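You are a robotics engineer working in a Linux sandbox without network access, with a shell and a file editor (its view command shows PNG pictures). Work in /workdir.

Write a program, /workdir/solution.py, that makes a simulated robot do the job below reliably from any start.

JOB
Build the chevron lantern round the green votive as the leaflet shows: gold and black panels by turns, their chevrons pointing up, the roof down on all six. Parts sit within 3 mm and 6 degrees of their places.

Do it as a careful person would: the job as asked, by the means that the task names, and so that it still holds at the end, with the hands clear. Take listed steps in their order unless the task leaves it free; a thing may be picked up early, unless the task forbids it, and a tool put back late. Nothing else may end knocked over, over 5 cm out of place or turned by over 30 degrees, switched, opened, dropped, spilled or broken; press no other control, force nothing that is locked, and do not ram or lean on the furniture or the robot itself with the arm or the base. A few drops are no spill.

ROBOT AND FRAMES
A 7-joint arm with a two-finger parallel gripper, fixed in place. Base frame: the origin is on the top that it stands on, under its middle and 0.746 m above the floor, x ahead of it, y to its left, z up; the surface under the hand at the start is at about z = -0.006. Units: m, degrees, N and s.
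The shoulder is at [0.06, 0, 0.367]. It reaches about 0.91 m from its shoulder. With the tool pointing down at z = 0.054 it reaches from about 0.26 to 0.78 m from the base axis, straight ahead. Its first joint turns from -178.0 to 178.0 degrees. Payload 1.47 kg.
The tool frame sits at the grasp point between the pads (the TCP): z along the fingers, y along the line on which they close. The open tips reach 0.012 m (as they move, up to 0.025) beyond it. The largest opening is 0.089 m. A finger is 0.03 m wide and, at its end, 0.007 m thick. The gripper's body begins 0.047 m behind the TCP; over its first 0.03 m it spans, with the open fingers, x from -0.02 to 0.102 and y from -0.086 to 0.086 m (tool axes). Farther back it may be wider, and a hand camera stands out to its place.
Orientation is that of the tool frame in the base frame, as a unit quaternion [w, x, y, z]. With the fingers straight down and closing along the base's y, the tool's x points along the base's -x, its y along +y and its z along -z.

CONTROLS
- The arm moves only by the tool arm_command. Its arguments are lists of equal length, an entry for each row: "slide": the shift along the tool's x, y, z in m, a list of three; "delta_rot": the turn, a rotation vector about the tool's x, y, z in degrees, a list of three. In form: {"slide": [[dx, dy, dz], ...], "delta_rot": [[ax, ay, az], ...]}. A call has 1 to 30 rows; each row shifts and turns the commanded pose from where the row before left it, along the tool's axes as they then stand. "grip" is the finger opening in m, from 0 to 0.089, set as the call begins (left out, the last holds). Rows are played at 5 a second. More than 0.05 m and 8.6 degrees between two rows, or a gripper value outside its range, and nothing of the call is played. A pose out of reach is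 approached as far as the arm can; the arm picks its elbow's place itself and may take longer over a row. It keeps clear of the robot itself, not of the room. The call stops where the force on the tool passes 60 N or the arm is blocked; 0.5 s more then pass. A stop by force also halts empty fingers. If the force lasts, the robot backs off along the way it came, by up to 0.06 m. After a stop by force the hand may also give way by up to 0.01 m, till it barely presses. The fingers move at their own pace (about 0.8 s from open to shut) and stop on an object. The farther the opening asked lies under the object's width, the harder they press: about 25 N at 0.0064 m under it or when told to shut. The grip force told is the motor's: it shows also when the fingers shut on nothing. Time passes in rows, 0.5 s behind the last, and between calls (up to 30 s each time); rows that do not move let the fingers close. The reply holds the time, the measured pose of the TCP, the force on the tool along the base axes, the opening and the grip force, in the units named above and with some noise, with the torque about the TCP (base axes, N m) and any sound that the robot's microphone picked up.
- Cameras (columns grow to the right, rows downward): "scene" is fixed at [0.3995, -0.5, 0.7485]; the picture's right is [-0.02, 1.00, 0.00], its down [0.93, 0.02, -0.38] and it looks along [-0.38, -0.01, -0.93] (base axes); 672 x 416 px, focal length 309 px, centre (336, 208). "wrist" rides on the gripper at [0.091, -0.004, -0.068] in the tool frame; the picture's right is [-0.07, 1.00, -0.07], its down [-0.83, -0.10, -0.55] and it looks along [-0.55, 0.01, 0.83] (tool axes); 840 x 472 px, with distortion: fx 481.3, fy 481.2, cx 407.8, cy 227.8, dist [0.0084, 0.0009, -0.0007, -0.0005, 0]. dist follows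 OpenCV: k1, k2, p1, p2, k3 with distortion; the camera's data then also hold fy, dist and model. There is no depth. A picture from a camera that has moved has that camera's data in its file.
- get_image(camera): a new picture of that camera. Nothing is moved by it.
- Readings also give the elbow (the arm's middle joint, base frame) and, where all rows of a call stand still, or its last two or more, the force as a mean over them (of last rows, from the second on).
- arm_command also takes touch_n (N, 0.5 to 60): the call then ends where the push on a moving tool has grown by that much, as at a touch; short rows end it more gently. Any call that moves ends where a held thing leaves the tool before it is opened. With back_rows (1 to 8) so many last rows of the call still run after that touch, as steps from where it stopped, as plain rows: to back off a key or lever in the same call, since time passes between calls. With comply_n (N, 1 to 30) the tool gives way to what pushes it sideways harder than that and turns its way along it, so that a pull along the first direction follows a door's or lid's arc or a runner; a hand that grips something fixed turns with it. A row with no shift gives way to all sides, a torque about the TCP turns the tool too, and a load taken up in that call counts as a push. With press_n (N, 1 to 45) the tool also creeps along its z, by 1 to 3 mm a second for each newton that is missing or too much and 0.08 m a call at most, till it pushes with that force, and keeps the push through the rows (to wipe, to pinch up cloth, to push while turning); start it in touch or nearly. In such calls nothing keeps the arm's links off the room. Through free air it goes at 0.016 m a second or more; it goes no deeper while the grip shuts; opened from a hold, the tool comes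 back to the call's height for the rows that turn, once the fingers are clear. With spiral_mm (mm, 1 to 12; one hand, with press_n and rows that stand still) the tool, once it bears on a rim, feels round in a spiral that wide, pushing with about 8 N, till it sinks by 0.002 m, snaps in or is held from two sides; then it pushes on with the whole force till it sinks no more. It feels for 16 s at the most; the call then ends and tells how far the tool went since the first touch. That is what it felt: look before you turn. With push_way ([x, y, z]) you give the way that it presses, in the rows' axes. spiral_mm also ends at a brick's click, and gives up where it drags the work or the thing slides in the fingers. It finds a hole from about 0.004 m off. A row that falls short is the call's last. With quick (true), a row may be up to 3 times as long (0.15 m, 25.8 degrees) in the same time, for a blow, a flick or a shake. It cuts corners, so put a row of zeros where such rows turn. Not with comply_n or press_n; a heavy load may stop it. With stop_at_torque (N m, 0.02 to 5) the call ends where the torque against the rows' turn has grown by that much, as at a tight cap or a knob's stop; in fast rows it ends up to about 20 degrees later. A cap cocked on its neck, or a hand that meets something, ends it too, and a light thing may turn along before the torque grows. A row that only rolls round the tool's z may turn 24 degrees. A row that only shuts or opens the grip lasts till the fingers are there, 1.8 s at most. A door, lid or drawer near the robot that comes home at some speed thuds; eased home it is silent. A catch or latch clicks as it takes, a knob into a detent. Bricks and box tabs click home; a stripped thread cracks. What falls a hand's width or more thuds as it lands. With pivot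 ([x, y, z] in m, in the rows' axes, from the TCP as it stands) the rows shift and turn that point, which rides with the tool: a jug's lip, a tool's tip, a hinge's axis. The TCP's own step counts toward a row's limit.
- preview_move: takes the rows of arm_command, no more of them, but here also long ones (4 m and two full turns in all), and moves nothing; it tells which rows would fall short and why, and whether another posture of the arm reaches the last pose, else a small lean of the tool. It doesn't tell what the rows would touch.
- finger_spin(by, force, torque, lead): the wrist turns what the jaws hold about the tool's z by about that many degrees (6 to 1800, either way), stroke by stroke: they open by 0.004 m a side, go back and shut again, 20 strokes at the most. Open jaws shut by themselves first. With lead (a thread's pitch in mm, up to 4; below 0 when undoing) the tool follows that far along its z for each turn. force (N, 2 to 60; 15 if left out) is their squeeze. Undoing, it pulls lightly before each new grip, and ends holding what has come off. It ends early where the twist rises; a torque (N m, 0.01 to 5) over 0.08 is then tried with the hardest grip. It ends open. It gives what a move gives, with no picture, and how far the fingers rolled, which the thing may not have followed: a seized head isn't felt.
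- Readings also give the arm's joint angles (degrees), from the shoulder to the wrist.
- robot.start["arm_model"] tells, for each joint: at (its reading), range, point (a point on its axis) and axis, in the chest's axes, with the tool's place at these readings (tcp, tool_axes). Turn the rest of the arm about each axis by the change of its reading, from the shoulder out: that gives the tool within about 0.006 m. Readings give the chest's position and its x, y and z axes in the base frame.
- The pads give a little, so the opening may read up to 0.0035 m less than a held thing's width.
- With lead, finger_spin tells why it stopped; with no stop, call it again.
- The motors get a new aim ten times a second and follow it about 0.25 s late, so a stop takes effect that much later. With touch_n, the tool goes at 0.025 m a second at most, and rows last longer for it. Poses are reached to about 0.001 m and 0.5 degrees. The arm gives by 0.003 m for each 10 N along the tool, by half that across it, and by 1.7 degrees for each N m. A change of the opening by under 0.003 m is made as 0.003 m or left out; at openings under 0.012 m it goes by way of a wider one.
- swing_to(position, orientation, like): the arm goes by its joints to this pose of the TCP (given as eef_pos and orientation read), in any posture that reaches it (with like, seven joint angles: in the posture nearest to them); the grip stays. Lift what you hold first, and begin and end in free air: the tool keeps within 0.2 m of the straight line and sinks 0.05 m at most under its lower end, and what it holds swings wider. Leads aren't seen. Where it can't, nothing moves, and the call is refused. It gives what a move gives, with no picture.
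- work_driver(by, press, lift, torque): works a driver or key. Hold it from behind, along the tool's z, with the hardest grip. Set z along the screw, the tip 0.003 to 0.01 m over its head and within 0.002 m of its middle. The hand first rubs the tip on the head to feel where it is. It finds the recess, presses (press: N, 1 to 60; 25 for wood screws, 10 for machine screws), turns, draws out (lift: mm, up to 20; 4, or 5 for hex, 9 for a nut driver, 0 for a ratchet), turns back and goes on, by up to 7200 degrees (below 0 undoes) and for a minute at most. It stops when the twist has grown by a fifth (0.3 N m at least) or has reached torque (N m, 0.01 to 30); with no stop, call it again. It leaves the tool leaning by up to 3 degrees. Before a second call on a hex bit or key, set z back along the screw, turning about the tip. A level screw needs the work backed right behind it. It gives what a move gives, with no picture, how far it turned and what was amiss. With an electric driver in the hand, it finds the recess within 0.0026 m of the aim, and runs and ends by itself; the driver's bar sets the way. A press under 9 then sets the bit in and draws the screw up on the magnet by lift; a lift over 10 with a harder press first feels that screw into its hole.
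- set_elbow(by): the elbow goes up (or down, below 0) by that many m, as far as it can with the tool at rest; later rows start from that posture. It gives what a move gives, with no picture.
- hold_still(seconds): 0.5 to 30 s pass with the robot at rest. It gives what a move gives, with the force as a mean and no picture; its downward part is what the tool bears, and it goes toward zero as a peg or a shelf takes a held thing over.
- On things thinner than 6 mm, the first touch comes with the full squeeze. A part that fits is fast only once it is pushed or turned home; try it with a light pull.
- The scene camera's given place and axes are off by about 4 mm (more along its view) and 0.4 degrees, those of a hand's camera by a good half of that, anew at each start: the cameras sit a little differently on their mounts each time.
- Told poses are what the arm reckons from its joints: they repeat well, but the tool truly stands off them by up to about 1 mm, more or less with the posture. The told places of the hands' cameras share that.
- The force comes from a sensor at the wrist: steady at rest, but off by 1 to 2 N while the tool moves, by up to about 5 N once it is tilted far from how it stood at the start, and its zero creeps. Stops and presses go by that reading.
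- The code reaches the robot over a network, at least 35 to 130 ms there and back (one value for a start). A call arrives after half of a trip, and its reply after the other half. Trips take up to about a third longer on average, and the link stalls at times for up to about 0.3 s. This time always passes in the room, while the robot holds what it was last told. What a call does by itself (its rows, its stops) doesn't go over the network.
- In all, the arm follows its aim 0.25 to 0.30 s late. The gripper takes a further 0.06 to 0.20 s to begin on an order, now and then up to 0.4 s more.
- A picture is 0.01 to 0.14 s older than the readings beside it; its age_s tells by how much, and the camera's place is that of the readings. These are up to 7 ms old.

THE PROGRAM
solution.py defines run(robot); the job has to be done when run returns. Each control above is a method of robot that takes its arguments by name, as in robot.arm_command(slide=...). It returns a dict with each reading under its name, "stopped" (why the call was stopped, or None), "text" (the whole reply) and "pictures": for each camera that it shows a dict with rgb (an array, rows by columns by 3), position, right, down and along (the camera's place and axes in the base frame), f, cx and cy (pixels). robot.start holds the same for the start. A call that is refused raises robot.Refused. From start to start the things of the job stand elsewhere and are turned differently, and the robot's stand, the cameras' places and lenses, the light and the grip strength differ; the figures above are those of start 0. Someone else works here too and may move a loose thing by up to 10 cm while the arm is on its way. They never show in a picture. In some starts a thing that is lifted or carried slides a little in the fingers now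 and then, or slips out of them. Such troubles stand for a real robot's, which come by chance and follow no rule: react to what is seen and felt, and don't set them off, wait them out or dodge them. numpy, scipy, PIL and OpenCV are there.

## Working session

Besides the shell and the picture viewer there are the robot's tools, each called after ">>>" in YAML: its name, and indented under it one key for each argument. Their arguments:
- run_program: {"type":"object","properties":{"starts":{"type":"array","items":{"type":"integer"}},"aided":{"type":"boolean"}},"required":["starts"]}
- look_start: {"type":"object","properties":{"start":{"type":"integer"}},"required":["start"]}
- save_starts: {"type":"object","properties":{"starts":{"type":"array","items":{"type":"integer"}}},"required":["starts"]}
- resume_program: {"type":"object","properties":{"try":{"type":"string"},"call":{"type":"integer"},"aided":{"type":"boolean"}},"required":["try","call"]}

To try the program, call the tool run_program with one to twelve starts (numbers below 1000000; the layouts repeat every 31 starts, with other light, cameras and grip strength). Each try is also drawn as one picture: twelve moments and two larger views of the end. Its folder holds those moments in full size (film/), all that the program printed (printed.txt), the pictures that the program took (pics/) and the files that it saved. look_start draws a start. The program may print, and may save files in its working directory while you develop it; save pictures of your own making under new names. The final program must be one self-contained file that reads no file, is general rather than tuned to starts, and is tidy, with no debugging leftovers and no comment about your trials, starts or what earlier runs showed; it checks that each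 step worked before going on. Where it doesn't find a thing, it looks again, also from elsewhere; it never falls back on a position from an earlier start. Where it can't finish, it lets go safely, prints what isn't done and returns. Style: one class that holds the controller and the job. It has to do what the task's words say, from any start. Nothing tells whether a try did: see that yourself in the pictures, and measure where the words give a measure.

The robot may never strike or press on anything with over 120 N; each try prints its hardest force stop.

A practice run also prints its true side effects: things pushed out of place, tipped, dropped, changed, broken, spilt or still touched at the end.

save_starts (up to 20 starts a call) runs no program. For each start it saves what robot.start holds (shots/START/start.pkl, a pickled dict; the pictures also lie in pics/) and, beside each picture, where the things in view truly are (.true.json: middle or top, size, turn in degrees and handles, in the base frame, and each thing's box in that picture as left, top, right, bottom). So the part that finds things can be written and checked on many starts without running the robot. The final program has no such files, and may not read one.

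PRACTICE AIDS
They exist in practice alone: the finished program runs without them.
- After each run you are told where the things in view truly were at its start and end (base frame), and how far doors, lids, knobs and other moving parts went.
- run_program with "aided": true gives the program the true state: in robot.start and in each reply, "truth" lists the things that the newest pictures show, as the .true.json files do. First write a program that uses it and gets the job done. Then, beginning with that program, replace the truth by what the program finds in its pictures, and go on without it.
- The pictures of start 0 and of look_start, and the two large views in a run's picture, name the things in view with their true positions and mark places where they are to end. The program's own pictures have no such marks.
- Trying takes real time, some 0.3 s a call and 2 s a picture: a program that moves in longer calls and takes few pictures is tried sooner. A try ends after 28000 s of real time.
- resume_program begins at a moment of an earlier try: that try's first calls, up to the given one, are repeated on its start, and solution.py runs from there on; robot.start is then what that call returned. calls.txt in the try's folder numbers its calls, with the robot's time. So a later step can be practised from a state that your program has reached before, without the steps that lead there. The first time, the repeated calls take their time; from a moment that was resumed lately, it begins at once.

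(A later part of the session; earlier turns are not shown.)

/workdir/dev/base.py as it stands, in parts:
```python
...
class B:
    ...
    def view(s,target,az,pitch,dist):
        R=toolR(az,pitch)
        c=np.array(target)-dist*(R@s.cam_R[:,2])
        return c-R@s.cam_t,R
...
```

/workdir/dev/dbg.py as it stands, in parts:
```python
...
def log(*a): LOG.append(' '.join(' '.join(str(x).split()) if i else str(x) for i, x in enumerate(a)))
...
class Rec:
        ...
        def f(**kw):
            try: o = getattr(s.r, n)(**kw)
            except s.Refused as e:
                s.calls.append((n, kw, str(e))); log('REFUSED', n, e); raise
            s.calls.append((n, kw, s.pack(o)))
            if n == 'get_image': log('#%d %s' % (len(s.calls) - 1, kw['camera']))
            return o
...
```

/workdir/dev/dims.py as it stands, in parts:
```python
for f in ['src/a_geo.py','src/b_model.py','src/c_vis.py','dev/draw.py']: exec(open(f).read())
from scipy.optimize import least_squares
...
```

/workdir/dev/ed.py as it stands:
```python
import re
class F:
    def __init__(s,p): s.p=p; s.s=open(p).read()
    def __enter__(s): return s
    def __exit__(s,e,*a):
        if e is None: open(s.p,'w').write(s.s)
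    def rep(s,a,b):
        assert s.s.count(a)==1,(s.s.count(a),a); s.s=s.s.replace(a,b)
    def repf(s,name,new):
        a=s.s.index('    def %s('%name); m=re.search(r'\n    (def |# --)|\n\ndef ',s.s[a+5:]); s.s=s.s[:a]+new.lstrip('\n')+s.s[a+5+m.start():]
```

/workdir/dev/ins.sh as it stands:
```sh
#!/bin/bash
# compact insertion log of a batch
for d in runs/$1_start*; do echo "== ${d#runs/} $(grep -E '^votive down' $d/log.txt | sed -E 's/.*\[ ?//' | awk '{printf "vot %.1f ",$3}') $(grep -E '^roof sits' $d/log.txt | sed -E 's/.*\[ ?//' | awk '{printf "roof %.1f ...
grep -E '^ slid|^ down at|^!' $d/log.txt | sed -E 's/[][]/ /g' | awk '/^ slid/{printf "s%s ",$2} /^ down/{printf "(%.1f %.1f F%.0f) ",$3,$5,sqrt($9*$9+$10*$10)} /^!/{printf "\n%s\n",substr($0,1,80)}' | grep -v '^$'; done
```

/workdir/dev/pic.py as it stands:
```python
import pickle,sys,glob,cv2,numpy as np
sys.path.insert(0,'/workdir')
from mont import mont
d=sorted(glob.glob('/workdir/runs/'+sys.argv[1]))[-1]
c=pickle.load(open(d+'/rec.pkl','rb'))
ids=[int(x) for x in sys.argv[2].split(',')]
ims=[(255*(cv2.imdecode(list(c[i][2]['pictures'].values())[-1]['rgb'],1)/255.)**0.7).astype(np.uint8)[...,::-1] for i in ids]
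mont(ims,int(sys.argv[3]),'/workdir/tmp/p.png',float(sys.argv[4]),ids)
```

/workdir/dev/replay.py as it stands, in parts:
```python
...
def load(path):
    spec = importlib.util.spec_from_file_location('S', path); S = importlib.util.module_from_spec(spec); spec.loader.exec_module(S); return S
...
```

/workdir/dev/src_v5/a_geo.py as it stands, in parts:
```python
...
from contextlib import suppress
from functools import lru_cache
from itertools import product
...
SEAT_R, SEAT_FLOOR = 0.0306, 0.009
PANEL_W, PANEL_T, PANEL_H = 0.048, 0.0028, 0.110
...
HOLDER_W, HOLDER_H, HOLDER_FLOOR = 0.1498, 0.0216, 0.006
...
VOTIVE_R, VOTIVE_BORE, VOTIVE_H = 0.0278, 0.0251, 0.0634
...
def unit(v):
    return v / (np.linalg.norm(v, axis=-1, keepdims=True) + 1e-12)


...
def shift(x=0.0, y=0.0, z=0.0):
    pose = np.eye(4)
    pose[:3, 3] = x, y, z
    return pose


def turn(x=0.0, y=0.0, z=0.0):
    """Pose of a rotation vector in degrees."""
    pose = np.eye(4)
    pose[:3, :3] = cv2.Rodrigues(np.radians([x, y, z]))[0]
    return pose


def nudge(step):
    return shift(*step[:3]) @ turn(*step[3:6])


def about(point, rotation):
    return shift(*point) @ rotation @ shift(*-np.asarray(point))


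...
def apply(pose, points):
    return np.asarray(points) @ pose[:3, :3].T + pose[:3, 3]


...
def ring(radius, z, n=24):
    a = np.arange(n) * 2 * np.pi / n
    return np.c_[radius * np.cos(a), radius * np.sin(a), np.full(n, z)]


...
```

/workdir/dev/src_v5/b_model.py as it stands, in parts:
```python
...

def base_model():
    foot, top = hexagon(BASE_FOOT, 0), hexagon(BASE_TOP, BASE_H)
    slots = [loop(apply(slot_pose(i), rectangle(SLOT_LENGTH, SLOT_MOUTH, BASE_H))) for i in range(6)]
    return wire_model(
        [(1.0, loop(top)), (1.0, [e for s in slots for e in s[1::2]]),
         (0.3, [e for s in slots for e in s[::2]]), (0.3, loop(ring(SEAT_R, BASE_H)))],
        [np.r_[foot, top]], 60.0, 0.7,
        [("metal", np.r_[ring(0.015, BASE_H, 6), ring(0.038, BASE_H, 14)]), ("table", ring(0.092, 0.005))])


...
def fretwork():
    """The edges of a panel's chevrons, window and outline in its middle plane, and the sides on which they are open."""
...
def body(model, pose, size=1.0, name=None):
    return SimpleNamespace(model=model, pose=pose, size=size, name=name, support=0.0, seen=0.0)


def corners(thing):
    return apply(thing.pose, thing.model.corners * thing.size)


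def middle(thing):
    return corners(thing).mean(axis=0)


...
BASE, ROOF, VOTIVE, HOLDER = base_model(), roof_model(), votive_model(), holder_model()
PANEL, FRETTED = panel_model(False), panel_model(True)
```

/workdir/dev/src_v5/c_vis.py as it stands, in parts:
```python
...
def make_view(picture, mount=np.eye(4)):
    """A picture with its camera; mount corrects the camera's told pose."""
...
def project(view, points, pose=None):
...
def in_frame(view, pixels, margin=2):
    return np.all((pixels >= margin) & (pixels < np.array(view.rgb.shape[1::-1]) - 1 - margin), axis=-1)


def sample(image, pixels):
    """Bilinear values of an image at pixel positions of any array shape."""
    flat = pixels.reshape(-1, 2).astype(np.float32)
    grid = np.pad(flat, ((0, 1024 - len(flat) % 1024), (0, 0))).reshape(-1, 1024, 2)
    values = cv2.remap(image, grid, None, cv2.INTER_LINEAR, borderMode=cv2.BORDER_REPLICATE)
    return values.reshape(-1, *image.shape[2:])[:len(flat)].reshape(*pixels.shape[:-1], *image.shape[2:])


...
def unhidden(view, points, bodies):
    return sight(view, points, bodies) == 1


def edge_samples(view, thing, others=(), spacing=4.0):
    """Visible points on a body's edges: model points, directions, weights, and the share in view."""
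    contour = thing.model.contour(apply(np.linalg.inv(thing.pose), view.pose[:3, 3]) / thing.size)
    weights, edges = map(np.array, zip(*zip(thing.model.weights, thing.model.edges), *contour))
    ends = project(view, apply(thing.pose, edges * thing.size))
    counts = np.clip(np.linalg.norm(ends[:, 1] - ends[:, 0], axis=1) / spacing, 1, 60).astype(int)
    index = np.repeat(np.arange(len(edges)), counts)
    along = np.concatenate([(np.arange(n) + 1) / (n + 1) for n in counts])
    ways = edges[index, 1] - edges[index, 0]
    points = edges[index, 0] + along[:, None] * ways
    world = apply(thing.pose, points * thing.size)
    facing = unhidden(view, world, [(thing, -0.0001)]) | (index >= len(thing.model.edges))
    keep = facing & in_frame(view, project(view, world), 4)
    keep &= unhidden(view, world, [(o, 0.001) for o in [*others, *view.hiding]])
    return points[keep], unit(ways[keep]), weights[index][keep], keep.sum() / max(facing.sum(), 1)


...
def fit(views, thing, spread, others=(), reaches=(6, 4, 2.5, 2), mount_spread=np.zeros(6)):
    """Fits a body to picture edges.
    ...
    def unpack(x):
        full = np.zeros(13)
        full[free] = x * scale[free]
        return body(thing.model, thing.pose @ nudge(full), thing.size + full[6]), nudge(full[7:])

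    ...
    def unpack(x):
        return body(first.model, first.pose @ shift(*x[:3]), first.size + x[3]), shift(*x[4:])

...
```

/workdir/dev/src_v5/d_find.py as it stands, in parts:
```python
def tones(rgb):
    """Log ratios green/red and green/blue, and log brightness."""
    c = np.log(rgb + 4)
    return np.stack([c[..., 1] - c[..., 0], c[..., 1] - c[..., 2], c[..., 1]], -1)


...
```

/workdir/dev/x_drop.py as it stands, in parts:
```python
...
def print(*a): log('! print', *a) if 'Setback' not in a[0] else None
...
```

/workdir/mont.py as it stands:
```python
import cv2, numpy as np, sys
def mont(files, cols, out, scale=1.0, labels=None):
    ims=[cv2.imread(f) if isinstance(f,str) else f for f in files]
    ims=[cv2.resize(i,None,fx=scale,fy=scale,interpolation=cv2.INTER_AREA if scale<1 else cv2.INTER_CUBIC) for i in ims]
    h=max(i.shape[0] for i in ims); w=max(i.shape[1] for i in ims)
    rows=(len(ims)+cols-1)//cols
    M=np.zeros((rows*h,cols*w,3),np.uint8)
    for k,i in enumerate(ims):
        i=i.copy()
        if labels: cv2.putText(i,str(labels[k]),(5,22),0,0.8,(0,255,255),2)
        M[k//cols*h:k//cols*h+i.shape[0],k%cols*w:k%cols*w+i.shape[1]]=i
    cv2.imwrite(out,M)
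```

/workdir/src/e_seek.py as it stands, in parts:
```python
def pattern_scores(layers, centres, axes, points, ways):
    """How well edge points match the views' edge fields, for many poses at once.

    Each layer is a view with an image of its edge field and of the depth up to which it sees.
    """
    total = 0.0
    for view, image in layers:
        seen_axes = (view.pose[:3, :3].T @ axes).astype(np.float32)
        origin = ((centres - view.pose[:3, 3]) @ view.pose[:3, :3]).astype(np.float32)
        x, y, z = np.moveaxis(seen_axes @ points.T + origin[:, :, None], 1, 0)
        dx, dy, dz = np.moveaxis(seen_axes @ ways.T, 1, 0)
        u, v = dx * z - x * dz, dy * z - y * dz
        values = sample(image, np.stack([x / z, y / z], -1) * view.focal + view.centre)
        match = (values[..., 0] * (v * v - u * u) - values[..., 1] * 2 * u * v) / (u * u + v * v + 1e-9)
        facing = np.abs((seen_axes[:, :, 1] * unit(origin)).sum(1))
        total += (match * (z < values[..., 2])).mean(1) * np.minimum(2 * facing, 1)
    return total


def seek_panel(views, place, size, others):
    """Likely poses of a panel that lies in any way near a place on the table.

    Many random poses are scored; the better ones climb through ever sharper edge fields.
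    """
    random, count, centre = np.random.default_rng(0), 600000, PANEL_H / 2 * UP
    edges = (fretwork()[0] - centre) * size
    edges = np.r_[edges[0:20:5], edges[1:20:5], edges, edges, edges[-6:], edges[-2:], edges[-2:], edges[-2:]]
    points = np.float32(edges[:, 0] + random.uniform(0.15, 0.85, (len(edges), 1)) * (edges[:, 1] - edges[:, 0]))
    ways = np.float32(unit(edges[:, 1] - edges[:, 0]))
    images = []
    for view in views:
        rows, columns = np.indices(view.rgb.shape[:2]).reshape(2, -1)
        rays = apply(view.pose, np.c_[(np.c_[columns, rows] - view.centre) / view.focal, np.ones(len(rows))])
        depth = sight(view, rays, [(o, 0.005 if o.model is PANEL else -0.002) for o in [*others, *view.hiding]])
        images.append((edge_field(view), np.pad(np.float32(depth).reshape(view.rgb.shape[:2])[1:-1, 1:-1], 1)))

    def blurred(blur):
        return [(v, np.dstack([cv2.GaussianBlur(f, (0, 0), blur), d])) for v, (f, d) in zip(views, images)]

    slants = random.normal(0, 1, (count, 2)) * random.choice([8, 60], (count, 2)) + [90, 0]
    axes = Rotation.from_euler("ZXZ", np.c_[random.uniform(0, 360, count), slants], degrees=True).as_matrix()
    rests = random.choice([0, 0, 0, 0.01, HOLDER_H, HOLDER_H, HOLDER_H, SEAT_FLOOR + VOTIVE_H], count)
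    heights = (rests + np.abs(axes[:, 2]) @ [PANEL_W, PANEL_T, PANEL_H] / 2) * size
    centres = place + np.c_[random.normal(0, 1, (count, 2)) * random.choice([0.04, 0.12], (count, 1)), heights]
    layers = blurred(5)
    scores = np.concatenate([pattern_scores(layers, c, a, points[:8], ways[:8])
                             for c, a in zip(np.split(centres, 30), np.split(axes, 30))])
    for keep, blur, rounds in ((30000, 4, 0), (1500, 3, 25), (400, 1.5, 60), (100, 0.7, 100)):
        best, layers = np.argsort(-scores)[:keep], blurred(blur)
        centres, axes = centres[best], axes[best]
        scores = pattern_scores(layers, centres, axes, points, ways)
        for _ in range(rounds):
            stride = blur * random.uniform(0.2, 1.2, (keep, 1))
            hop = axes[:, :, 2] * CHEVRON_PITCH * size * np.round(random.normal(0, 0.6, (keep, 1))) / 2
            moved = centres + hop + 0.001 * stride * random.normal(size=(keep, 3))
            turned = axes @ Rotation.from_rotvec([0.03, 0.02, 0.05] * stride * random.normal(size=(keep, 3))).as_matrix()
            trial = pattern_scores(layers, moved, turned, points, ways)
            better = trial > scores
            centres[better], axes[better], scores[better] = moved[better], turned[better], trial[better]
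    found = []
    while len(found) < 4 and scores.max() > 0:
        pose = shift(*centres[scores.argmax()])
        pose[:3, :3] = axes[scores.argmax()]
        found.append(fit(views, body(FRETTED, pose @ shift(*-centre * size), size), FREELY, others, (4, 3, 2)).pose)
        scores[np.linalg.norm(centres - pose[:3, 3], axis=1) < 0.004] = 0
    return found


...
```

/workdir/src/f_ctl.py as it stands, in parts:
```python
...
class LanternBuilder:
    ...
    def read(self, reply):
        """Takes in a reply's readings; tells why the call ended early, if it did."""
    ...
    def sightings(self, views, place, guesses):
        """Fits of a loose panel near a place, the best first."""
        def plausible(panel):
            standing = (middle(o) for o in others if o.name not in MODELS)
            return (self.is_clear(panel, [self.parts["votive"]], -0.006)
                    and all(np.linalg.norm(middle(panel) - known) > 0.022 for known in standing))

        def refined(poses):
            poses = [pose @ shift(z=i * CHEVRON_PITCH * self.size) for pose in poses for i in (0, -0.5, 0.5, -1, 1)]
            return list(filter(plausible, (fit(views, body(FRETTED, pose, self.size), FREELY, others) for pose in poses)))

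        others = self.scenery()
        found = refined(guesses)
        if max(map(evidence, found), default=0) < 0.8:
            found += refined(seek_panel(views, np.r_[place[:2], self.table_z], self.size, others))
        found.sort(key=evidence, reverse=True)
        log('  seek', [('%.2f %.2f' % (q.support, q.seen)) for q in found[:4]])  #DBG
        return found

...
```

>>> run_program:
  starts: [32,51,63,64,65,66,67,68]

```text
start 32: the program ran to its end; ended at 326 s after 157 calls; force stops 0; side effects: none; picture: runs/028_start32/film.png
truly, at the start (base frame, m): green votive middle [0.057, -0.659, 0.027], turned 50.0 degrees; gold chevron panel middle [0.07, -0.212, 0.058], turned -79.0 degrees; black chevron panel middle [0.128, -0.201, 0.058], turned -79.0 degrees; gold chevron panel middle [0.145, -0.286, 0.058], turned -79.0 degrees; black chevron panel middle [0.187, -0.189, 0.058], turned -79.0 degrees; gold chevron panel middle [0.086, -0.297, 0.058], turned -79.0 degrees; black chevron panel middle [0.203, -0.274, 0.058], turned -79.0 degrees; lantern roof middle [0.244, -0.731, 0.026], turned -16.0 degrees; lantern leaflet middle [0.434, -0.447, 0.118], turned -100.0 degrees; lantern base middle [0.134, -0.492, 0.004], turned -113.0 degrees; panel holder middle [0.134, -0.244, 0.004], turned -79.0 degrees; pump stem middle [0.315, -0.071, 0.071], turned -99.0 degrees
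truly, at the end (base frame, m): gold chevron panel middle [0.093, -0.522, 0.058], turned -53.0 degrees; black chevron panel middle [0.14, -0.542, 0.058], turned 7.0 degrees; gold chevron panel middle [0.127, -0.442, 0.058], turned 7.0 degrees; black chevron panel middle [0.087, -0.472, 0.058], turned -113.0 degrees; lantern roof middle [0.134, -0.492, 0.14], turned 8.0 degrees; lantern base middle [0.134, -0.492, 0.004], turned -113.0 degrees; panel holder middle [0.134, -0.244, 0.004], turned -79.0 degrees; lantern leaflet middle [0.434, -0.447, 0.118], turned -100.0 degrees
The lantern is built.

start 51: the program ran to its end; ended at 311 s after 157 calls; force stops 0; side effects: none; picture: runs/028_start51/film.png
truly, at the start (base frame, m): green votive middle [0.594, -0.162, 0.025], turned 174.0 degrees; gold chevron panel middle [0.372, -0.022, 0.052], turned -3.0 degrees; black chevron panel middle [0.375, 0.029, 0.052], turned -3.0 degrees; gold chevron panel middle [0.45, 0.025, 0.052], turned -3.0 degrees; black chevron panel middle [0.378, 0.081, 0.052], turned -3.0 degrees; gold chevron panel middle [0.447, -0.026, 0.052], turned -3.0 degrees; black chevron panel middle [0.453, 0.077, 0.052], turned -3.0 degrees; lantern roof middle [0.756, -0.023, 0.024], turned -3.0 degrees; panel holder middle [0.412, 0.025, 0.005], turned -3.0 degrees; lantern base middle [0.587, 0.02, 0.005], turned -33.0 degrees; kitchen scale tare button middle [0.603, -0.661, 0.184], slid to -0.0 (shut 0.0, open 0.002)
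truly, at the end (base frame, m): green votive middle [0.586, 0.02, 0.033], turned -167.0 degrees; gold chevron panel middle [0.629, 0.018, 0.052], turned 88.0 degrees; black chevron panel middle [0.609, 0.057, 0.052], turned -32.0 degrees; black chevron panel middle [0.605, -0.019, 0.052], turned 28.0 degrees; gold chevron panel middle [0.562, -0.018, 0.052], turned -32.0 degrees; black chevron panel middle [0.541, 0.022, 0.052], turned 88.0 degrees; lantern roof middle [0.586, 0.02, 0.123], turned 27.0 degrees; lantern base middle [0.585, 0.02, 0.005], turned -32.0 degrees; panel holder middle [0.412, 0.025, 0.005], turned -3.0 degrees; lantern leaflet middle [0.7, 0.279, 0.136], turned -13.0 degrees
truly, parts that move: kitchen scale tare button slides from 0 (shut) to 2 (open) mm: -0 at the start, -0 to -0 on the way, -0 at the end
The lantern is built.

start 63: the program ran to its end; ended at 309 s after 151 calls; force stops 0; side effects: none; picture: runs/028_start63/film.png
truly, at the start (base frame, m): green votive middle [0.057, -0.659, 0.027], turned 50.0 degrees; gold chevron panel middle [0.07, -0.212, 0.058], turned -79.0 degrees; black chevron panel middle [0.128, -0.201, 0.058], turned -79.0 degrees; gold chevron panel middle [0.145, -0.286, 0.058], turned -79.0 degrees; black chevron panel middle [0.187, -0.189, 0.058], turned -79.0 degrees; gold chevron panel middle [0.086, -0.297, 0.058], turned -79.0 degrees; black chevron panel middle [0.203, -0.274, 0.058], turned -79.0 degrees; lantern roof middle [0.244, -0.731, 0.026], turned -16.0 degrees; lantern base middle [0.134, -0.492, 0.004], turned -113.0 degrees; panel holder middle [0.134, -0.244, 0.004], turned -79.0 degrees
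truly, at the end (base frame, m): gold chevron panel middle [0.181, -0.51, 0.058], turned -112.0 degrees; black chevron panel middle [0.173, -0.46, 0.058], turned -52.0 degrees; gold chevron panel middle [0.093, -0.522, 0.058], turned -52.0 degrees; gold chevron panel middle [0.126, -0.441, 0.058], turned 8.0 degrees; black chevron panel middle [0.086, -0.472, 0.058], turned -112.0 degrees; lantern roof middle [0.134, -0.492, 0.14], turned 7.0 degrees; lantern base middle [0.134, -0.491, 0.004], turned -112.0 degrees; panel holder middle [0.134, -0.244, 0.004], turned -79.0 degrees; lantern leaflet middle [0.434, -0.447, 0.118], turned -100.0 degrees
The lantern is built.

start 64: the program ran to its end; ended at 314 s after 151 calls; force stops 0; side effects: none; picture: runs/028_start64/film.png
truly, at the start (base frame, m): green votive middle [0.689, -0.033, 0.031], turned 29.0 degrees; gold chevron panel middle [0.352, 0.178, 0.06], turned -8.0 degrees; black chevron panel middle [0.359, 0.232, 0.06], turned -8.0 degrees; gold chevron panel middle [0.438, 0.22, 0.06], turned -8.0 degrees; black chevron panel middle [0.43, 0.166, 0.06], turned -8.0 degrees; gold chevron panel middle [0.367, 0.286, 0.06], turned -8.0 degrees; black chevron panel middle [0.446, 0.275, 0.06], turned -8.0 degrees; lantern roof middle [0.838, 0.11, 0.03], turned 158.0 degrees; panel holder middle [0.399, 0.224, 0.01], turned -8.0 degrees; lantern base middle [0.671, 0.09, 0.01], turned 18.0 degrees; pump stem middle [0.225, 0.274, 0.074], turned 16.0 degrees; pump stem middle [0.166, 0.257, 0.074], turned 16.0 degrees
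truly, at the end (base frame, m): green votive middle [0.672, 0.091, 0.04], turned 38.0 degrees; gold chevron panel middle [0.717, 0.081, 0.06], turned 78.0 degrees; black chevron panel middle [0.702, 0.126, 0.06], turned -42.0 degrees; black chevron panel middle [0.686, 0.046, 0.06], turned 18.0 degrees; gold chevron panel middle [0.639, 0.056, 0.06], turned -42.0 degrees; black chevron panel middle [0.625, 0.1, 0.06], turned 78.0 degrees; lantern roof middle [0.672, 0.091, 0.135], turned 138.0 degrees; lantern base middle [0.671, 0.091, 0.01], turned 18.0 degrees; panel holder middle [0.398, 0.224, 0.01], turned -8.0 degrees; lantern leaflet middle [0.699, 0.405, 0.125], turned -1.0 degrees
The lantern is built.

start 65: the program ran to its end; ended at 558 s after 304 calls; force stops 0; side effects: none; picture: runs/028_start65/film.png
truly, at the start (base frame, m): green votive middle [0.573, 0.164, 0.025], turned 25.0 degrees; gold chevron panel middle [0.238, 0.221, 0.055], turned 17.0 degrees; black chevron panel middle [0.222, 0.275, 0.055], turned 17.0 degrees; gold chevron panel middle [0.3, 0.298, 0.055], turned 17.0 degrees; black chevron panel middle [0.316, 0.244, 0.055], turned 17.0 degrees; gold chevron panel middle [0.206, 0.329, 0.055], turned 17.0 degrees; black chevron panel middle [0.284, 0.352, 0.055], turned 17.0 degrees; lantern roof middle [0.711, 0.389, 0.024], turned 76.0 degrees; pump stem middle [0.077, 0.348, 0.075], turned 45.0 degrees; pump stem middle [0.029, 0.301, 0.075], turned 45.0 degrees; pump holder middle [0.053, 0.325, 0.023], turned 45.0 degrees; pump head middle [0.091, 0.215, 0.004], turned -26.0 degrees; panel holder middle [0.262, 0.284, 0.004], turned 17.0 degrees; pump head middle [0.014, 0.18, 0.004],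 turned 23.0 degrees; soap set leaflet middle [-0.249, 0.48, 0.134], turned 10.0 degrees
truly, at the end (base frame, m): green votive middle [0.527, 0.35, 0.034], turned 44.0 degrees; gold chevron panel middle [0.574, 0.356, 0.055], turned 98.0 degrees; black chevron panel middle [0.544, 0.395, 0.055], turned -22.0 degrees; gold chevron panel middle [0.497, 0.388, 0.055], turned 38.0 degrees; black chevron panel middle [0.556, 0.312, 0.055], turned -142.0 degrees; gold chevron panel middle [0.509, 0.305, 0.055], turned -22.0 degrees; black chevron panel middle [0.479, 0.343, 0.055], turned 98.0 degrees; lantern roof middle [0.527, 0.35, 0.132], turned 98.0 degrees; lantern base middle [0.526, 0.35, 0.003], turned -22.0 degrees; lantern leaflet middle [0.438, 0.577, 0.134], turned 8.0 degrees; panel holder middle [0.262, 0.284, 0.004], turned 17.0 degrees
Setback: a part slipped out of the fingers
Setback: a fallen panel has to be gripped anew
Setback: a part slipped out of the fingers
Setback: a part slipped out of the fingers
The lantern is built.

start 66: the program ran to its end; ended at 764 s after 434 calls; force stops 0; side effects: none; picture: runs/028_start66/film.png
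truly, at the start (base frame, m): green votive middle [0.399, -0.492, 0.024], turned -161.0 degrees; gold chevron panel middle [0.469, -0.149, 0.054], turned -87.0 degrees; black chevron panel middle [0.526, -0.147, 0.054], turned -87.0 degrees; gold chevron panel middle [0.474, -0.232, 0.054], turned -87.0 degrees; black chevron panel middle [0.587, -0.226, 0.054], turned -87.0 degrees; gold chevron panel middle [0.583, -0.144, 0.054], turned -87.0 degrees; black chevron panel middle [0.53, -0.229, 0.054], turned -87.0 degrees; lantern roof middle [0.738, -0.486, 0.023], turned 128.0 degrees; pump stem middle [0.445, -0.012, 0.074], turned -38.0 degrees; pump stem middle [0.392, 0.03, 0.074], turned -38.0 degrees; pump holder middle [0.418, 0.008, 0.021], turned -38.0 degrees; pump head middle [0.317, -0.057, 0.003], turned -81.0 degrees; pump head middle [0.276, 0.018, 0.003], turned -23.0 degrees; soap set leaflet middle [0.421, 0.338, 0.13], turned -52.0 degrees; panel holder middle [0.526, -0.188, 0.002], turned -87.0 degrees; pump collar middle [0.219, 0.082, 0.001], turned -83.0 degrees
truly, at the end (base frame, m): green votive middle [0.435, -0.467, 0.02], turned 124.0 degrees; gold chevron panel middle [0.469, -0.149, 0.054], turned -87.0 degrees; black chevron panel middle [0.526, -0.147, 0.054], turned -87.0 degrees; gold chevron panel middle [0.474, -0.232, 0.054], turned -87.0 degrees; black chevron panel middle [0.587, -0.226, 0.054], turned -87.0 degrees; gold chevron panel middle [0.583, -0.144, 0.054], turned -87.0 degrees; black chevron panel middle [0.53, -0.229, 0.054], turned -87.0 degrees; lantern roof middle [0.738, -0.486, 0.023], turned 128.0 degrees; pump stem middle [0.445, -0.012, 0.074], turned -38.0 degrees; pump stem middle [0.392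, 0.03, 0.074], turned -38.0 degrees; panel holder middle [0.526, -0.188, 0.002], turned -87.0 degrees; pump head middle [0.317, -0.057, 0.003], turned -81.0 degrees
Setback: a part slipped out of the fingers
Setback: the votive was not found
Setback: the votive was not found
Setback: the votive was not found
Setback: the votive was not found
Setback: the votive was not found
Setback: the votive was not found
Setback: the votive was not found
Setback: the votive was not found
Setback: the votive was not found
Setback: the votive was not found
Setback: the votive was not found
Setback: the votive was not found
Setback: the votive was not found
Setback: the votive was not found
Setback: the votive was not found
Setback: the votive was not found
Setback: the votive was not found
Setback: the votive was not found
Setback: the votive was not found
Not done: seating the votive, setting the panels, putting on the roof

start 67: the program ran to its end; ended at 388 s after 185 calls; force stops 0; side effects: none; picture: runs/028_start67/film.png
truly, at the start (base frame, m): green votive middle [0.541, 0.497, 0.032], turned 108.0 degrees; gold chevron panel middle [0.178, 0.447, 0.063], turned 24.0 degrees; black chevron panel middle [0.257, 0.481, 0.063], turned 24.0 degrees; gold chevron panel middle [0.304, 0.373, 0.063], turned 24.0 degrees; black chevron panel middle [0.28, 0.427, 0.063], turned 24.0 degrees; gold chevron panel middle [0.202, 0.393, 0.063], turned 24.0 degrees; black chevron panel middle [0.225, 0.339, 0.063], turned 24.0 degrees; lantern roof middle [0.517, 0.696, 0.031], turned 178.0 degrees; panel holder middle [0.242, 0.408, 0.01], turned 24.0 degrees
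truly, at the end (base frame, m): gold chevron panel middle [0.369, 0.61, 0.063], turned 8.0 degrees; gold chevron panel middle [0.337, 0.529, 0.063], turned 128.0 degrees; black chevron panel middle [0.383, 0.51, 0.063], turned 8.0 degrees; gold chevron panel middle [0.423, 0.54, 0.063], turned 68.0 degrees; lantern roof middle [0.376, 0.56, 0.144], turned -172.0 degrees; lantern base middle [0.376, 0.559, 0.009], turned 68.0 degrees; panel holder middle [0.242, 0.408, 0.01], turned 24.0 degrees
The lantern is built.

start 68: the program ran to its end; ended at 308 s after 153 calls; force stops 0; side effects: none; picture: runs/028_start68/film.png
truly, at the start (base frame, m): green votive middle [0.784, 0.021, 0.031], turned 116.0 degrees; gold chevron panel middle [0.416, 0.218, 0.059], turned -24.0 degrees; black chevron panel middle [0.394, 0.168, 0.059], turned -24.0 degrees; gold chevron panel middle [0.466, 0.136, 0.059], turned -24.0 degrees; black chevron panel middle [0.488, 0.185, 0.059], turned -24.0 degrees; gold chevron panel middle [0.438, 0.267, 0.059], turned -24.0 degrees; black chevron panel middle [0.51, 0.235, 0.059], turned -24.0 degrees; lantern roof middle [0.871, 0.176, 0.03], turned -72.0 degrees; lantern base middle [0.582, 0.082, 0.009], turned 16.0 degrees; panel holder middle [0.451, 0.199, 0.01], turned -24.0 degrees
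truly, at the end (base frame, m): green votive middle [0.583, 0.083, 0.039], turned 124.0 degrees; gold chevron panel middle [0.627, 0.071, 0.059], turned 76.0 degrees; black chevron panel middle [0.613, 0.116, 0.059], turned -44.0 degrees; gold chevron panel middle [0.549, 0.049, 0.059], turned -44.0 degrees; black chevron panel middle [0.594, 0.038, 0.059], turned 16.0 degrees; gold chevron panel middle [0.568, 0.127, 0.059], turned 16.0 degrees; black chevron panel middle [0.536, 0.093, 0.059], turned 76.0 degrees; lantern roof middle [0.582, 0.082, 0.133], turned -44.0 degrees; lantern base middle [0.582, 0.082, 0.009], turned 16.0 degrees; panel holder middle [0.451, 0.2, 0.01], turned -24.0 degrees; lantern leaflet middle [0.548, 0.391, 0.124], turned -12.0 degrees; pump head middle [0.22, 0.121, 0.01], turned -8.0 degrees
The lantern is built.
```

```bash
cd /workdir && dev/ins.sh 028
```

```text
== 028_start32 vot -3.8  roof -0.2 -0.9 -0.4 
s-0.5 (-0.4 -0.2 F1) s5.6 (-0.5 0.0 F0) s6.4 (-1.0 -0.2 F1) s-0.6 (0.0 0.1 F0) s-0.3 (-0.9 -0.5 F1) s-0.3 (-0.1 -0.2 F0) 
! roof not down
== 028_start51 vot -0.5  roof 0.6 -0.2 -0.5 
s0.3 (-0.1 -0.2 F1) s0.2 (-0.1 -0.2 F1) s2.2 (-0.2 -2.3 F1) s-0.1 (-0.3 0.1 F1) s0.1 (0.1 -0.1 F1) s0.2 (0.4 -0.2 F1) 
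! not there roof
== 028_start63 vot -0.1  roof 0.6 -0.5 0.6 
s-0.1 (0.2 -0.2 F0) s-0.2 (0.2 -0.5 F0) s-0.1 (0.3 -0.3 F1) s-0.4 (-0.3 0.0 F1) s-0.4 (-0.2 -0.2 F1) s-0.6 (-0.5 0.0 F0) 
== 028_start64 vot -0.1  roof 1.0 0.1 -0.5 
s-0.7 (0.3 0.1 F1) s-0.3 (0.3 -0.2 F1) s-0.7 (-0.5 -0.1 F0) s-0.2 (0.5 -0.4 F1) s4.4 (-0.5 -0.2 F1) s18.2 (0.3 -0.5 F1) 
== 028_start65 vot -1.3  roof 0.1 -0.4 -0.6 
s-0.4 (0.4 0.1 F0) s6.2 (-0.3 -0.4 F0) s5.4 (-0.0 -0.1 F0) s4.0 (0.2 0.1 F1) 
! lost 205.6  0.4867 0.3001 0.2538  stopped in row 10: the held thing left the t
! setback t206 place_panels a part slipped out of the fingers
! setback t321 place_panels a fallen panel has to be gripped anew
s1.0 (0.7 -0.4 F1) s9.1 (-0.0 0.0 F0) 
! lost 480.5  0.7063 0.3881 0.2022  stopped in row 4: the held thing left the to
! setback t480 place_roof a part slipped out of the fingers
! lost 506.5  0.7086 0.3909 0.2039  stopped in row 4: the held thing left the to
! setback t506 place_roof a part slipped out of the fingers
== 028_start66  
! lost 50.1   0.3978 -0.4902 0.2021  stopped in row 4: the held thing left the t
! setback t50 place_votive a part slipped out of the fingers
! setback t88 place_votive the votive was not found
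! setback t128 place_votive the votive was not found
! setback t165 place_votive the votive was not found
! setback t202 place_votive the votive was not found
! setback t239 place_votive the votive was not found
! setback t278 place_votive the votive was not found
! setback t315 place_votive the votive was not found
! setback t352 place_votive the votive was not found
! setback t389 place_votive the votive was not found
! setback t425 place_votive the votive was not found
! setback t462 place_votive the votive was not found
! setback t499 place_votive the votive was not found
! setback t535 place_votive the votive was not found
! setback t572 place_votive the votive was not found
! setback t609 place_votive the votive was not found
! setback t645 place_votive the votive was not found
! setback t682 place_votive the votive was not found
! setback t719 place_votive the votive was not found
! setback t758 place_votive the votive was not found
== 028_start67 vot -1.2  roof -1.2 1.1 -1.3 roof 0.0 1.0 -1.1 
s-0.4 (-0.1 -0.3 F1) s-0.4 (0.2 -0.1 F1) s-0.3 (0.0 -0.2 F0) s-0.5 (0.8 0.0 F1) s6.2 (1.0 -0.1 F2) s-0.3 (0.7 -0.0 F1) 
! roof off
! roof not down
== 028_start68 vot -1.0  roof 0.3 -0.0 -0.1 
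s-0.1 (0.2 -0.4 F1) s-0.1 (0.1 -0.1 F1) s-0.2 (-0.4 -0.3 F0) s-0.1 (0.3 -0.3 F0) s-0.4 (0.6 0.1 F0) s-0.1 (0.1 0.0 F0) 
! elbow aside  -56.1 41.6 88. 111.4 -44.1 73. -81.7 
```

```bash
cd /workdir && grep -nE "^#|cand|^!" runs/028_start66/log.txt | sed -n '14,34p' | cut -c1-130; grep -A1 -h '^! lost' runs/*/log.txt | grep setback | awk '{print $4}' | sort | uniq -c
```

```text
39:#19 wrist
42:#21 wrist
46:! lost 50.1 [ 0.3978 -0.4902 0.2021] stopped in row 4: the held thing left the tool; the commanded pose is now the measured one
47:! setback t50 place_votive a part slipped out of the fingers
48:#31 wrist
50:  cand votive [([0.427, -0.444], 0.12, 0.13), ([0.477, -0.419], 0.02, 0.12)]
51:#33 wrist
53:  cand votive [([0.418, -0.444], 0.08, 0.09), ([0.444, -0.466], 0.04, 0.22)]
54:#34 scene
55:  cand votive [([0.405, -0.426], 0.33, 0.34), ([0.276, 0.157], 0.14, 0.61), ([0.443, -0.463], 0.13, 0.51), ([0.401, -0.428], 0.
56:#36 wrist
58:  cand votive [([0.44, -0.445], 0.17, 0.27)]
59:#38 wrist
61:  cand votive [([0.452, -0.448], 0.14, 0.27), ([0.457, -0.505], 0.02, 0.04), ([0.403, -0.416], 0.02, 0.08)]
62:#40 wrist
64:  cand votive []
65:#42 wrist
67:  cand votive [([0.243, 0.157], 0.08, 0.36)]
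68:#44 wrist
70:  cand votive [([0.424, -0.459], 0.09, 0.28), ([0.451, -0.503], 0.03, 0.06)]
71:#46 wrist
      3 place_panel
     27 place_panels
      3 place_roof
      1 place_votive
```

```bash
cd /workdir && python3 dev/pic.py 028_start66 21,31,33,38 2 0.8; for d in runs/*; do grep -A1 '^! lost' $d/log.txt 2>/dev/null | grep -v '^--' | paste - - | sed -E 's/[][]/ /g' | awk -v d=${d#runs/} '{for(i=1;i<=NF;i++) if($i ~ /^place_/) s=$i; printf "%s:%s z%.2f r%s | ", d, substr(s,7,3), $6, $10}'; done
```

```text
015_start10:roo z0.20 r4: | 016_start1:pan z0.26 r5: | 017_start13:pan z0.25 r5: | 017_start15:pan z0.25 r4: | 020_start22:pan z0.02 r20: | 020_start25:pan z0.05 r5: | 020_start25:pan z0.06 r | 022_start24:pan z0.26 r9: | 022_start24:pan z0.24 r5: | 022_start25:pan z0.23 r4: | 022_start25:pan z0.23 r5: | 022_start25:pan z0.09 r4: | 022_start25:pan z0.16 r3: | 023_start24:pan z0.13 r24: | 024_start22:pan z0.25 r13: | 024_start22:pan z0.34 r10: | 024_start24:pan z0.02 r19: | 024_start30:pan z0.11 r4: | 024_start30:pan z0.24 rleft | 025_start15: z0.08 rleft | 026_start1:pan z0.10 rleft | 026_start15:pan z0.06 r1: | 026_start15:pan z0.18 rleft | 026_start15:pan z0.06 rleft | 026_start15:pan z0.10 rleft | 026_start21:pan z0.24 r4: | 026_start21:pan z0.09 rleft | 026_start21:pan z0.16 r4: | 026_start21:pan z0.10 rleft | 026_start4:pan z0.06 rleft | 027_start46:pan z0.25 r5: | 027_start46:pan z0.04 r7: | 028_start65:pan z0.25 r10: | 028_start65:roo z0.20 r4: | 028_start65:roo z0.20 r4: | 028_start66:vot z0.20 r4: | 
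```

View /workdir/tmp/p.png

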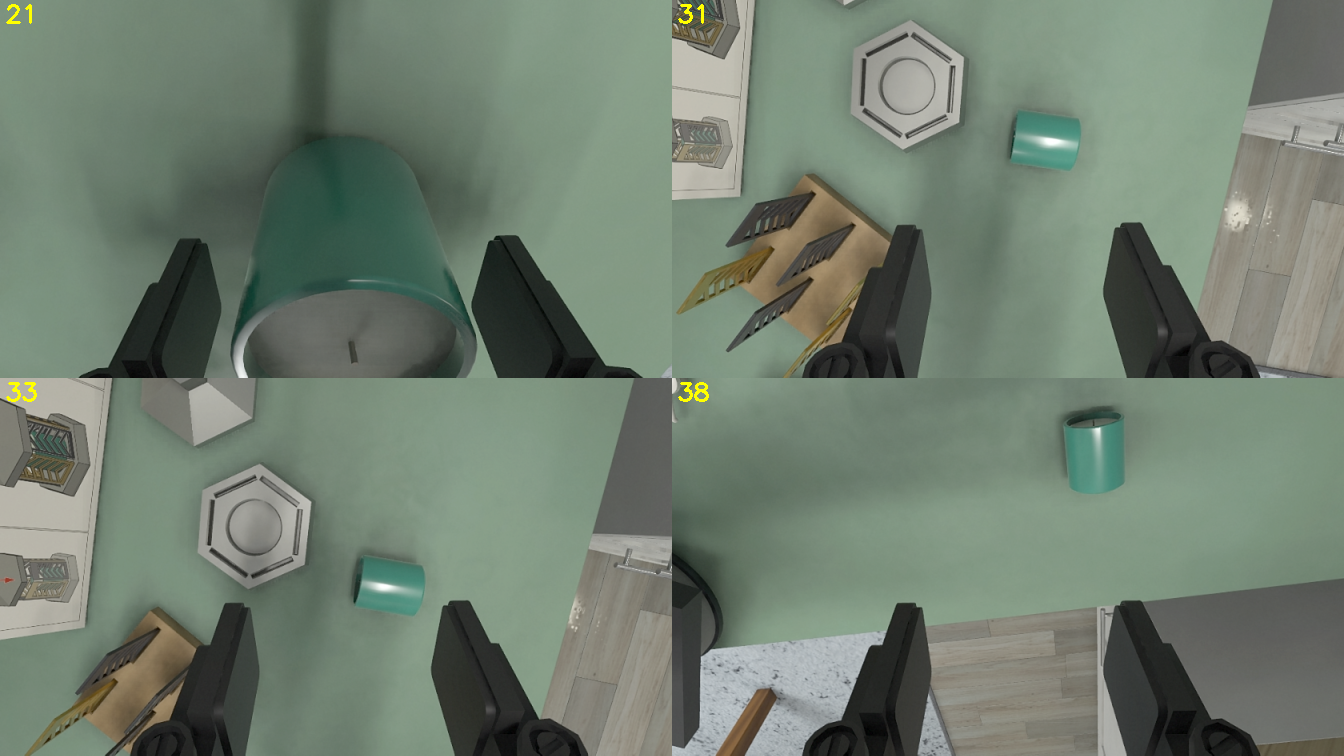

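```bash
cd /workdir && python3 - <<'E'
import sys; sys.path.insert(0,'dev')
from ed import F
with F('src/e_seek.py') as f:
    f.rep('def pattern_scores(layers, centres, axes, points, ways):','def pattern_scores(layers, centres, axes, points, ways):')
    f.rep('''        total += (match * (z < values[..., 2])).mean(1) * np.minimum(2 * facing, 1)
''','''        total += (match * (z < values[..., 2])).mean(1) * (np.minimum(2 * facing, 1) if flat else 1)
''')
    f.rep('''    total = 0.0
''','''    total, flat = 0.0, np.ptp(points[:, 1]) < PANEL_T
''')
    a=f.s.index('def seek_panel'); b=f.s.index('    points = np.float32(edges')
    f.s=f.s[:a]+'''def seek(views, model, place, size, others):
    """Likely poses of a thing that lies in any way near a place on the table.

    Many random poses are scored; the better ones climb through ever sharper edge fields.
    """
    random, count, centre = np.random.default_rng(0), 600000, model.corners.mean(axis=0)
    if model is FRETTED:
        edges = fretwork()[0]
        edges = np.r_[edges[0:20:5], edges[1:20:5], edges, edges, edges[-6:], edges[-2:], edges[-2:], edges[-2:]]
    else:
        shares = model.weights * np.linalg.norm(model.edges[:, 1] - model.edges[:, 0], axis=1)
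        edges = random.choice(model.edges, 80, p=shares / shares.sum())
    edges = (edges - centre) * size
'''+f.s[b:]
    f.rep('+ [90, 0]\n','+ [0 if model is ROOF else 90, 0]\n')
    f.rep('''    rests = random.choice([0, 0, 0, 0.01, HOLDER_H, HOLDER_H, HOLDER_H, SEAT_FLOOR + VOTIVE_H], count)
    heights = (rests + np.abs(axes[:, 2]) @ [PANEL_W, PANEL_T, PANEL_H] / 2) * size
''','''    perch = PANEL_H if model is ROOF else SEAT_FLOOR + VOTIVE_H
    rests = random.choice([0, 0, 0, 0.01, HOLDER_H, HOLDER_H, HOLDER_H, perch], count)
    heights = (rests - reduce(np.minimum, (axes[:, 2] @ corner for corner in model.corners - centre))) * size
''')
    f.rep('found.append(fit(views, body(FRETTED, pose','found.append(fit(views, body(model, pose')
with F('src/a_geo.py') as f:
    f.rep('import lru_cache','import lru_cache, reduce')
with F('src/f_ctl.py') as f:
    f.rep('seek_panel(views, np.r_','seek(views, FRETTED, np.r_')
E
./mk.sh; cat > tmp/t1.py <<'E'
import sys,time; sys.path.insert(0,'/workdir'); sys.path.insert(0,'/workdir/dev')
import pickle,numpy as np,cv2, solution as S, replay
c=pickle.load(open('/workdir/runs/028_start66/rec.pkl','rb'))
L=open('/workdir/runs/028_start66/log.txt').read()
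m=[l for l in L.split('\n') if l.startswith('calib')][0]; print(m)
mt=np.array(m[m.rindex('[')+1:-1].split(),float)/[1000,1000,1000,1,1,1]
k=float(m.split(' k ')[1].split()[0]); tz=float(m.split(']')[0].split()[-1])/1000
for idx in ((31,38,44),(33,36,38),(31,36,44)):
    V=[S.make_view(replay.unpack(c[i][2])['pictures']['wrist'],S.nudge(mt)) for i in idx]
    t=time.time()
    for p in S.seek(V,S.VOTIVE,np.array([.398,-.49,tz]),k,[]):
        for fl in (0,180):
            b=S.fit(V,S.body(S.VOTIVE,p@S.about(S.UP*S.VOTIVE_H*k/2,S.turn(x=fl)),k),S.FREELY); print(fl,S.middle(b).round(4),b.pose[:3,2].round(2),'%.2f %.2f'%(b.support,b.seen),end=' | ')
        print()
    print(time.time()-t)
E
python3 tmp/t1.py
```

```text
calib [ 584.8 -410.3 -8.2] yaw 7.41 tilt 0.00 k 1.0318 sup 0.98 seen 0.95 rms 0.16 [-1.04 1.47 -1.2 -0.13 -0.03 -0. ]
0 [ 0.436  -0.4725  0.0294] [-0.56  0.83  0.02] 0.30 1.00 | 180 [ 0.436  -0.4726  0.029 ] [ 0.56 -0.83 -0.01] 0.20 1.00 | 
0 [ 0.4409 -0.4688  0.038 ] [-0.56  0.83  0.05] 0.41 1.00 | 180 [ 0.4408 -0.4687  0.0394] [ 0.56 -0.83 -0.04] 0.26 1.00 | 
0 [ 0.4392 -0.4699  0.0373] [-0.55  0.83  0.05] 0.37 1.00 | 180 [ 0.4409 -0.4689  0.0381] [ 0.56 -0.83 -0.04] 0.25 1.00 | 
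0 [ 0.4357 -0.4724 -0.0009] [-0.57  0.82 -0.07] 0.30 1.00 | 180 [ 0.4348 -0.4714  0.0017] [ 0.55 -0.83  0.  ] 0.21 1.00 | 
3.5433640480041504
0 [ 0.1897 -0.5138  0.0343] [ 0.69  0.43 -0.58] 0.34 1.00 | 180 [ 0.1904 -0.5136  0.0354] [-0.69 -0.43  0.58] 0.23 1.00 | 
0 [ 0.2146 -0.5263  0.0547] [ 0.69  0.43 -0.58] 0.26 1.00 | 180 [ 0.2145 -0.5264  0.0544] [-0.69 -0.43  0.58] 0.16 1.00 | 
0 [ 0.4367 -0.4646  0.0205] [0.82 0.57 0.08] 0.68 1.00 | 180 [ 0.4358 -0.4653  0.02  ] [-0.82 -0.57 -0.05] 0.76 1.00 | 
0 [ 0.4306 -0.4546  0.0329] [ 0.52 -0.75  0.42] 0.29 1.00 | 180 [ 0.4305 -0.4546  0.0329] [-0.52  0.75 -0.41] 0.23 1.00 | 
3.304124116897583
0 [ 0.4304 -0.4529  0.0369] [ 0.51 -0.75  0.43] 0.35 1.00 | 180 [ 0.4302 -0.4525  0.0376] [-0.51  0.75 -0.43] 0.24 1.00 | 
0 [ 0.4298 -0.4519  0.0398] [ 0.5  -0.74  0.44] 0.41 1.00 | 180 [ 0.4298 -0.4519  0.0397] [-0.5   0.74 -0.45] 0.30 1.00 | 
0 [ 0.4247 -0.4589  0.0328] [ 0.5  -0.75  0.43] 0.31 1.00 | 180 [ 0.4246 -0.4587  0.0332] [-0.5   0.75 -0.43] 0.23 1.00 | 
0 [ 0.4319 -0.4559  0.0314] [ 0.52 -0.76  0.39] 0.33 1.00 | 180 [ 0.4322 -0.4564  0.0301] [-0.52  0.76 -0.39] 0.24 1.00 | 
3.3744874000549316
```

```bash
cd /workdir && python3 - <<'E'
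import sys; sys.path.insert(0,'dev')
from ed import F
with F('src/e_seek.py') as f:
    f.rep('def pattern_scores(layers, centres, axes, points, ways):','''def pattern(model, random):
    """Points on a model's telling edges, with the edges' directions; the first eight serve for a rough test."""
    if model is FRETTED:
        edges = fretwork()[0]
        edges = np.r_[edges[0:20:5], edges[1:20:5], edges, edges, edges[-6:], edges[-2:], edges[-2:], edges[-2:]]
    else:
        weights, edges = weighted_edges(model, np.array([0, 0.3, 0]))
        shares = weights * np.linalg.norm(edges[:, 1] - edges[:, 0], axis=1) * ((edges[:, 0, 1] > 0) | (model is ROOF))
        edges = random.choice(edges, 80, p=shares / shares.sum())
    ways = edges[:, 1] - edges[:, 0]
    return edges[:, 0] + random.uniform(0.15, 0.85, (len(edges), 1)) * ways, unit(ways)


def pattern_scores(layers, model, centres, axes, points, ways):''')
    f.rep('total, flat = 0.0, np.ptp(points[:, 1]) < PANEL_T','total, points, ways = 0.0, np.float32(points), np.float32(ways)')
    f.rep('if flat else 1','if model is FRETTED else 1')
    f.rep('''        x, y, z = np.moveaxis''','''        if model is VOTIVE:  # it is round, so its y axis may face each camera
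            seen_axes[:, :, 0] = unit(np.cross(seen_axes[:, :, 2], origin))
            seen_axes[:, :, 1] = np.cross(seen_axes[:, :, 2], seen_axes[:, :, 0])
        x, y, z = np.moveaxis''')
    a=f.s.index('    if model is FRETTED:',f.s.index('def seek')); b=f.s.index('    images = []')
    f.s=f.s[:a]+'''    points, ways = pattern(model, random)
    points = (points - centre) * size
'''+f.s[b:]
    f.s=f.s.replace('pattern_scores(layers, c, a','pattern_scores(layers, model, c, a').replace('pattern_scores(layers, centres','pattern_scores(layers, model, centres').replace('pattern_scores(layers, moved','pattern_scores(layers, model, moved')
with F('src/c_vis.py') as f:
    f.rep('''    contour = thing.model.contour(apply(np.linalg.inv(thing.pose), view.pose[:3, 3]) / thing.size)
    weights, edges = map(np.array, zip(*zip(thing.model.weights, thing.model.edges), *contour))
''','''    weights, edges = weighted_edges(thing.model, apply(np.linalg.inv(thing.pose), view.pose[:3, 3]) / thing.size)
''')
with F('src/b_model.py') as f:
    f.rep('''def base_model():''','''def weighted_edges(model, eye):
    return map(np.array, zip(*zip(model.weights, model.edges), *model.contour(eye)))


def base_model():''')
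E
./mk.sh; python3 tmp/t1.py
```

```text
calib [ 584.8 -410.3 -8.2] yaw 7.41 tilt 0.00 k 1.0318 sup 0.98 seen 0.95 rms 0.16 [-1.04 1.47 -1.2 -0.13 -0.03 -0. ]
0 [ 0.4347 -0.4667  0.0171] [-0.83 -0.56  0.  ] 0.82 1.00 | 180 [ 0.4346 -0.4666  0.0174] [ 0.83  0.56 -0.  ] 0.79 1.00 | 
0 [ 0.435  -0.4661  0.018 ] [-0.83 -0.56 -0.02] 0.87 1.00 | 180 [ 0.4347 -0.4664  0.0179] [0.83 0.56 0.  ] 0.82 1.00 | 
3.2570316791534424
0 [ 0.4348 -0.4664  0.0188] [-0.83 -0.56  0.  ] 0.86 1.00 | 180 [ 0.4348 -0.4664  0.0189] [ 0.83  0.56 -0.  ] 0.86 1.00 | 
0 [ 0.4349 -0.4664  0.0188] [-0.83 -0.56  0.  ] 0.86 1.00 | 180 [ 0.4348 -0.4664  0.0189] [0.83 0.56 0.  ] 0.85 1.00 | 
0 [ 0.4354 -0.4659  0.0191] [-0.82 -0.56 -0.03] 0.82 1.00 | 180 [ 0.4349 -0.4664  0.0189] [0.83 0.56 0.  ] 0.85 1.00 | 
3.1380560398101807
0 [ 0.4347 -0.4661  0.0186] [-0.83 -0.56 -0.01] 0.87 1.00 | 180 [ 0.4345 -0.4657  0.02  ] [0.83 0.56 0.  ] 0.82 1.00 | 
0 [ 0.4357 -0.465   0.02  ] [-0.82 -0.57 -0.06] 0.80 1.00 | 180 [ 0.436  -0.4647  0.0201] [0.82 0.57 0.07] 0.67 1.00 | 
2.9056849479675293
```

```bash
cd /workdir && cat >> tmp/t1.py <<'E'
E
sed -i '/^for idx/,$d' tmp/t1.py; cat >> tmp/t1.py <<'E'
P=S.shift(.435,-.4665,.02)@S.turn(z=34)@S.turn(y=90)@S.shift(z=-S.VOTIVE_H*k/2); b=S.body(S.VOTIVE,P,k)
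for i in (31,33,36,38,40,42,44,46):
    v=S.make_view(replay.unpack(c[i][2])['pictures']['wrist'],S.nudge(mt))
    print(i,'facing %.2f'%(S.unit(v.pose[:3,3]-S.middle(b))@P[:3,2]),end=' ')
    for z in (0,S.VOTIVE_H):
        pts=S.apply(P,np.r_[S.ring(0.008,z,8),S.ring(0.017,z,16)]*k); px=S.project(v,pts)
        keep=S.in_frame(v,px)&S.unhidden(v,pts,[(b,-0.0001)])
        print(z,keep.sum(),np.percentile(S.tones(S.sample(v.rgb,px[keep]))[:,0],(25,50,75)).round(2) if keep.any() else '',end=' | ')
    print(S.tones(S.sample(v.rgb,S.project(v,S.middle(b)[None])))[:,0].round(2))
E
python3 tmp/t1.py
```

```text
calib [ 584.8 -410.3 -8.2] yaw 7.41 tilt 0.00 k 1.0318 sup 0.98 seen 0.95 rms 0.16 [-1.04 1.47 -1.2 -0.13 -0.03 -0. ]
31 facing 0.11 0 0  | 0.0634 24 [0.37 0.47 0.64] | [0.08]
33 facing 0.18 0 0  | 0.0634 24 [0.43 0.47 0.56] | [0.04]
36 facing 0.19 0 0  | 0.0634 24 [0.54 0.6  0.64] | [0.5]
38 facing 0.31 0 0  | 0.0634 24 [0.15 0.38 0.54] | [0.44]
40 facing 0.17 0 0  | 0.0634 0  | [0.2]
42 facing -0.06 0 0  | 0.0634 0  | [0.2]
44 facing -0.06 0 0  | 0.0634 0  | [0.6]
46 facing 0.21 0 0  | 0.0634 24 [0.44 0.47 0.56] | [0.09]
```

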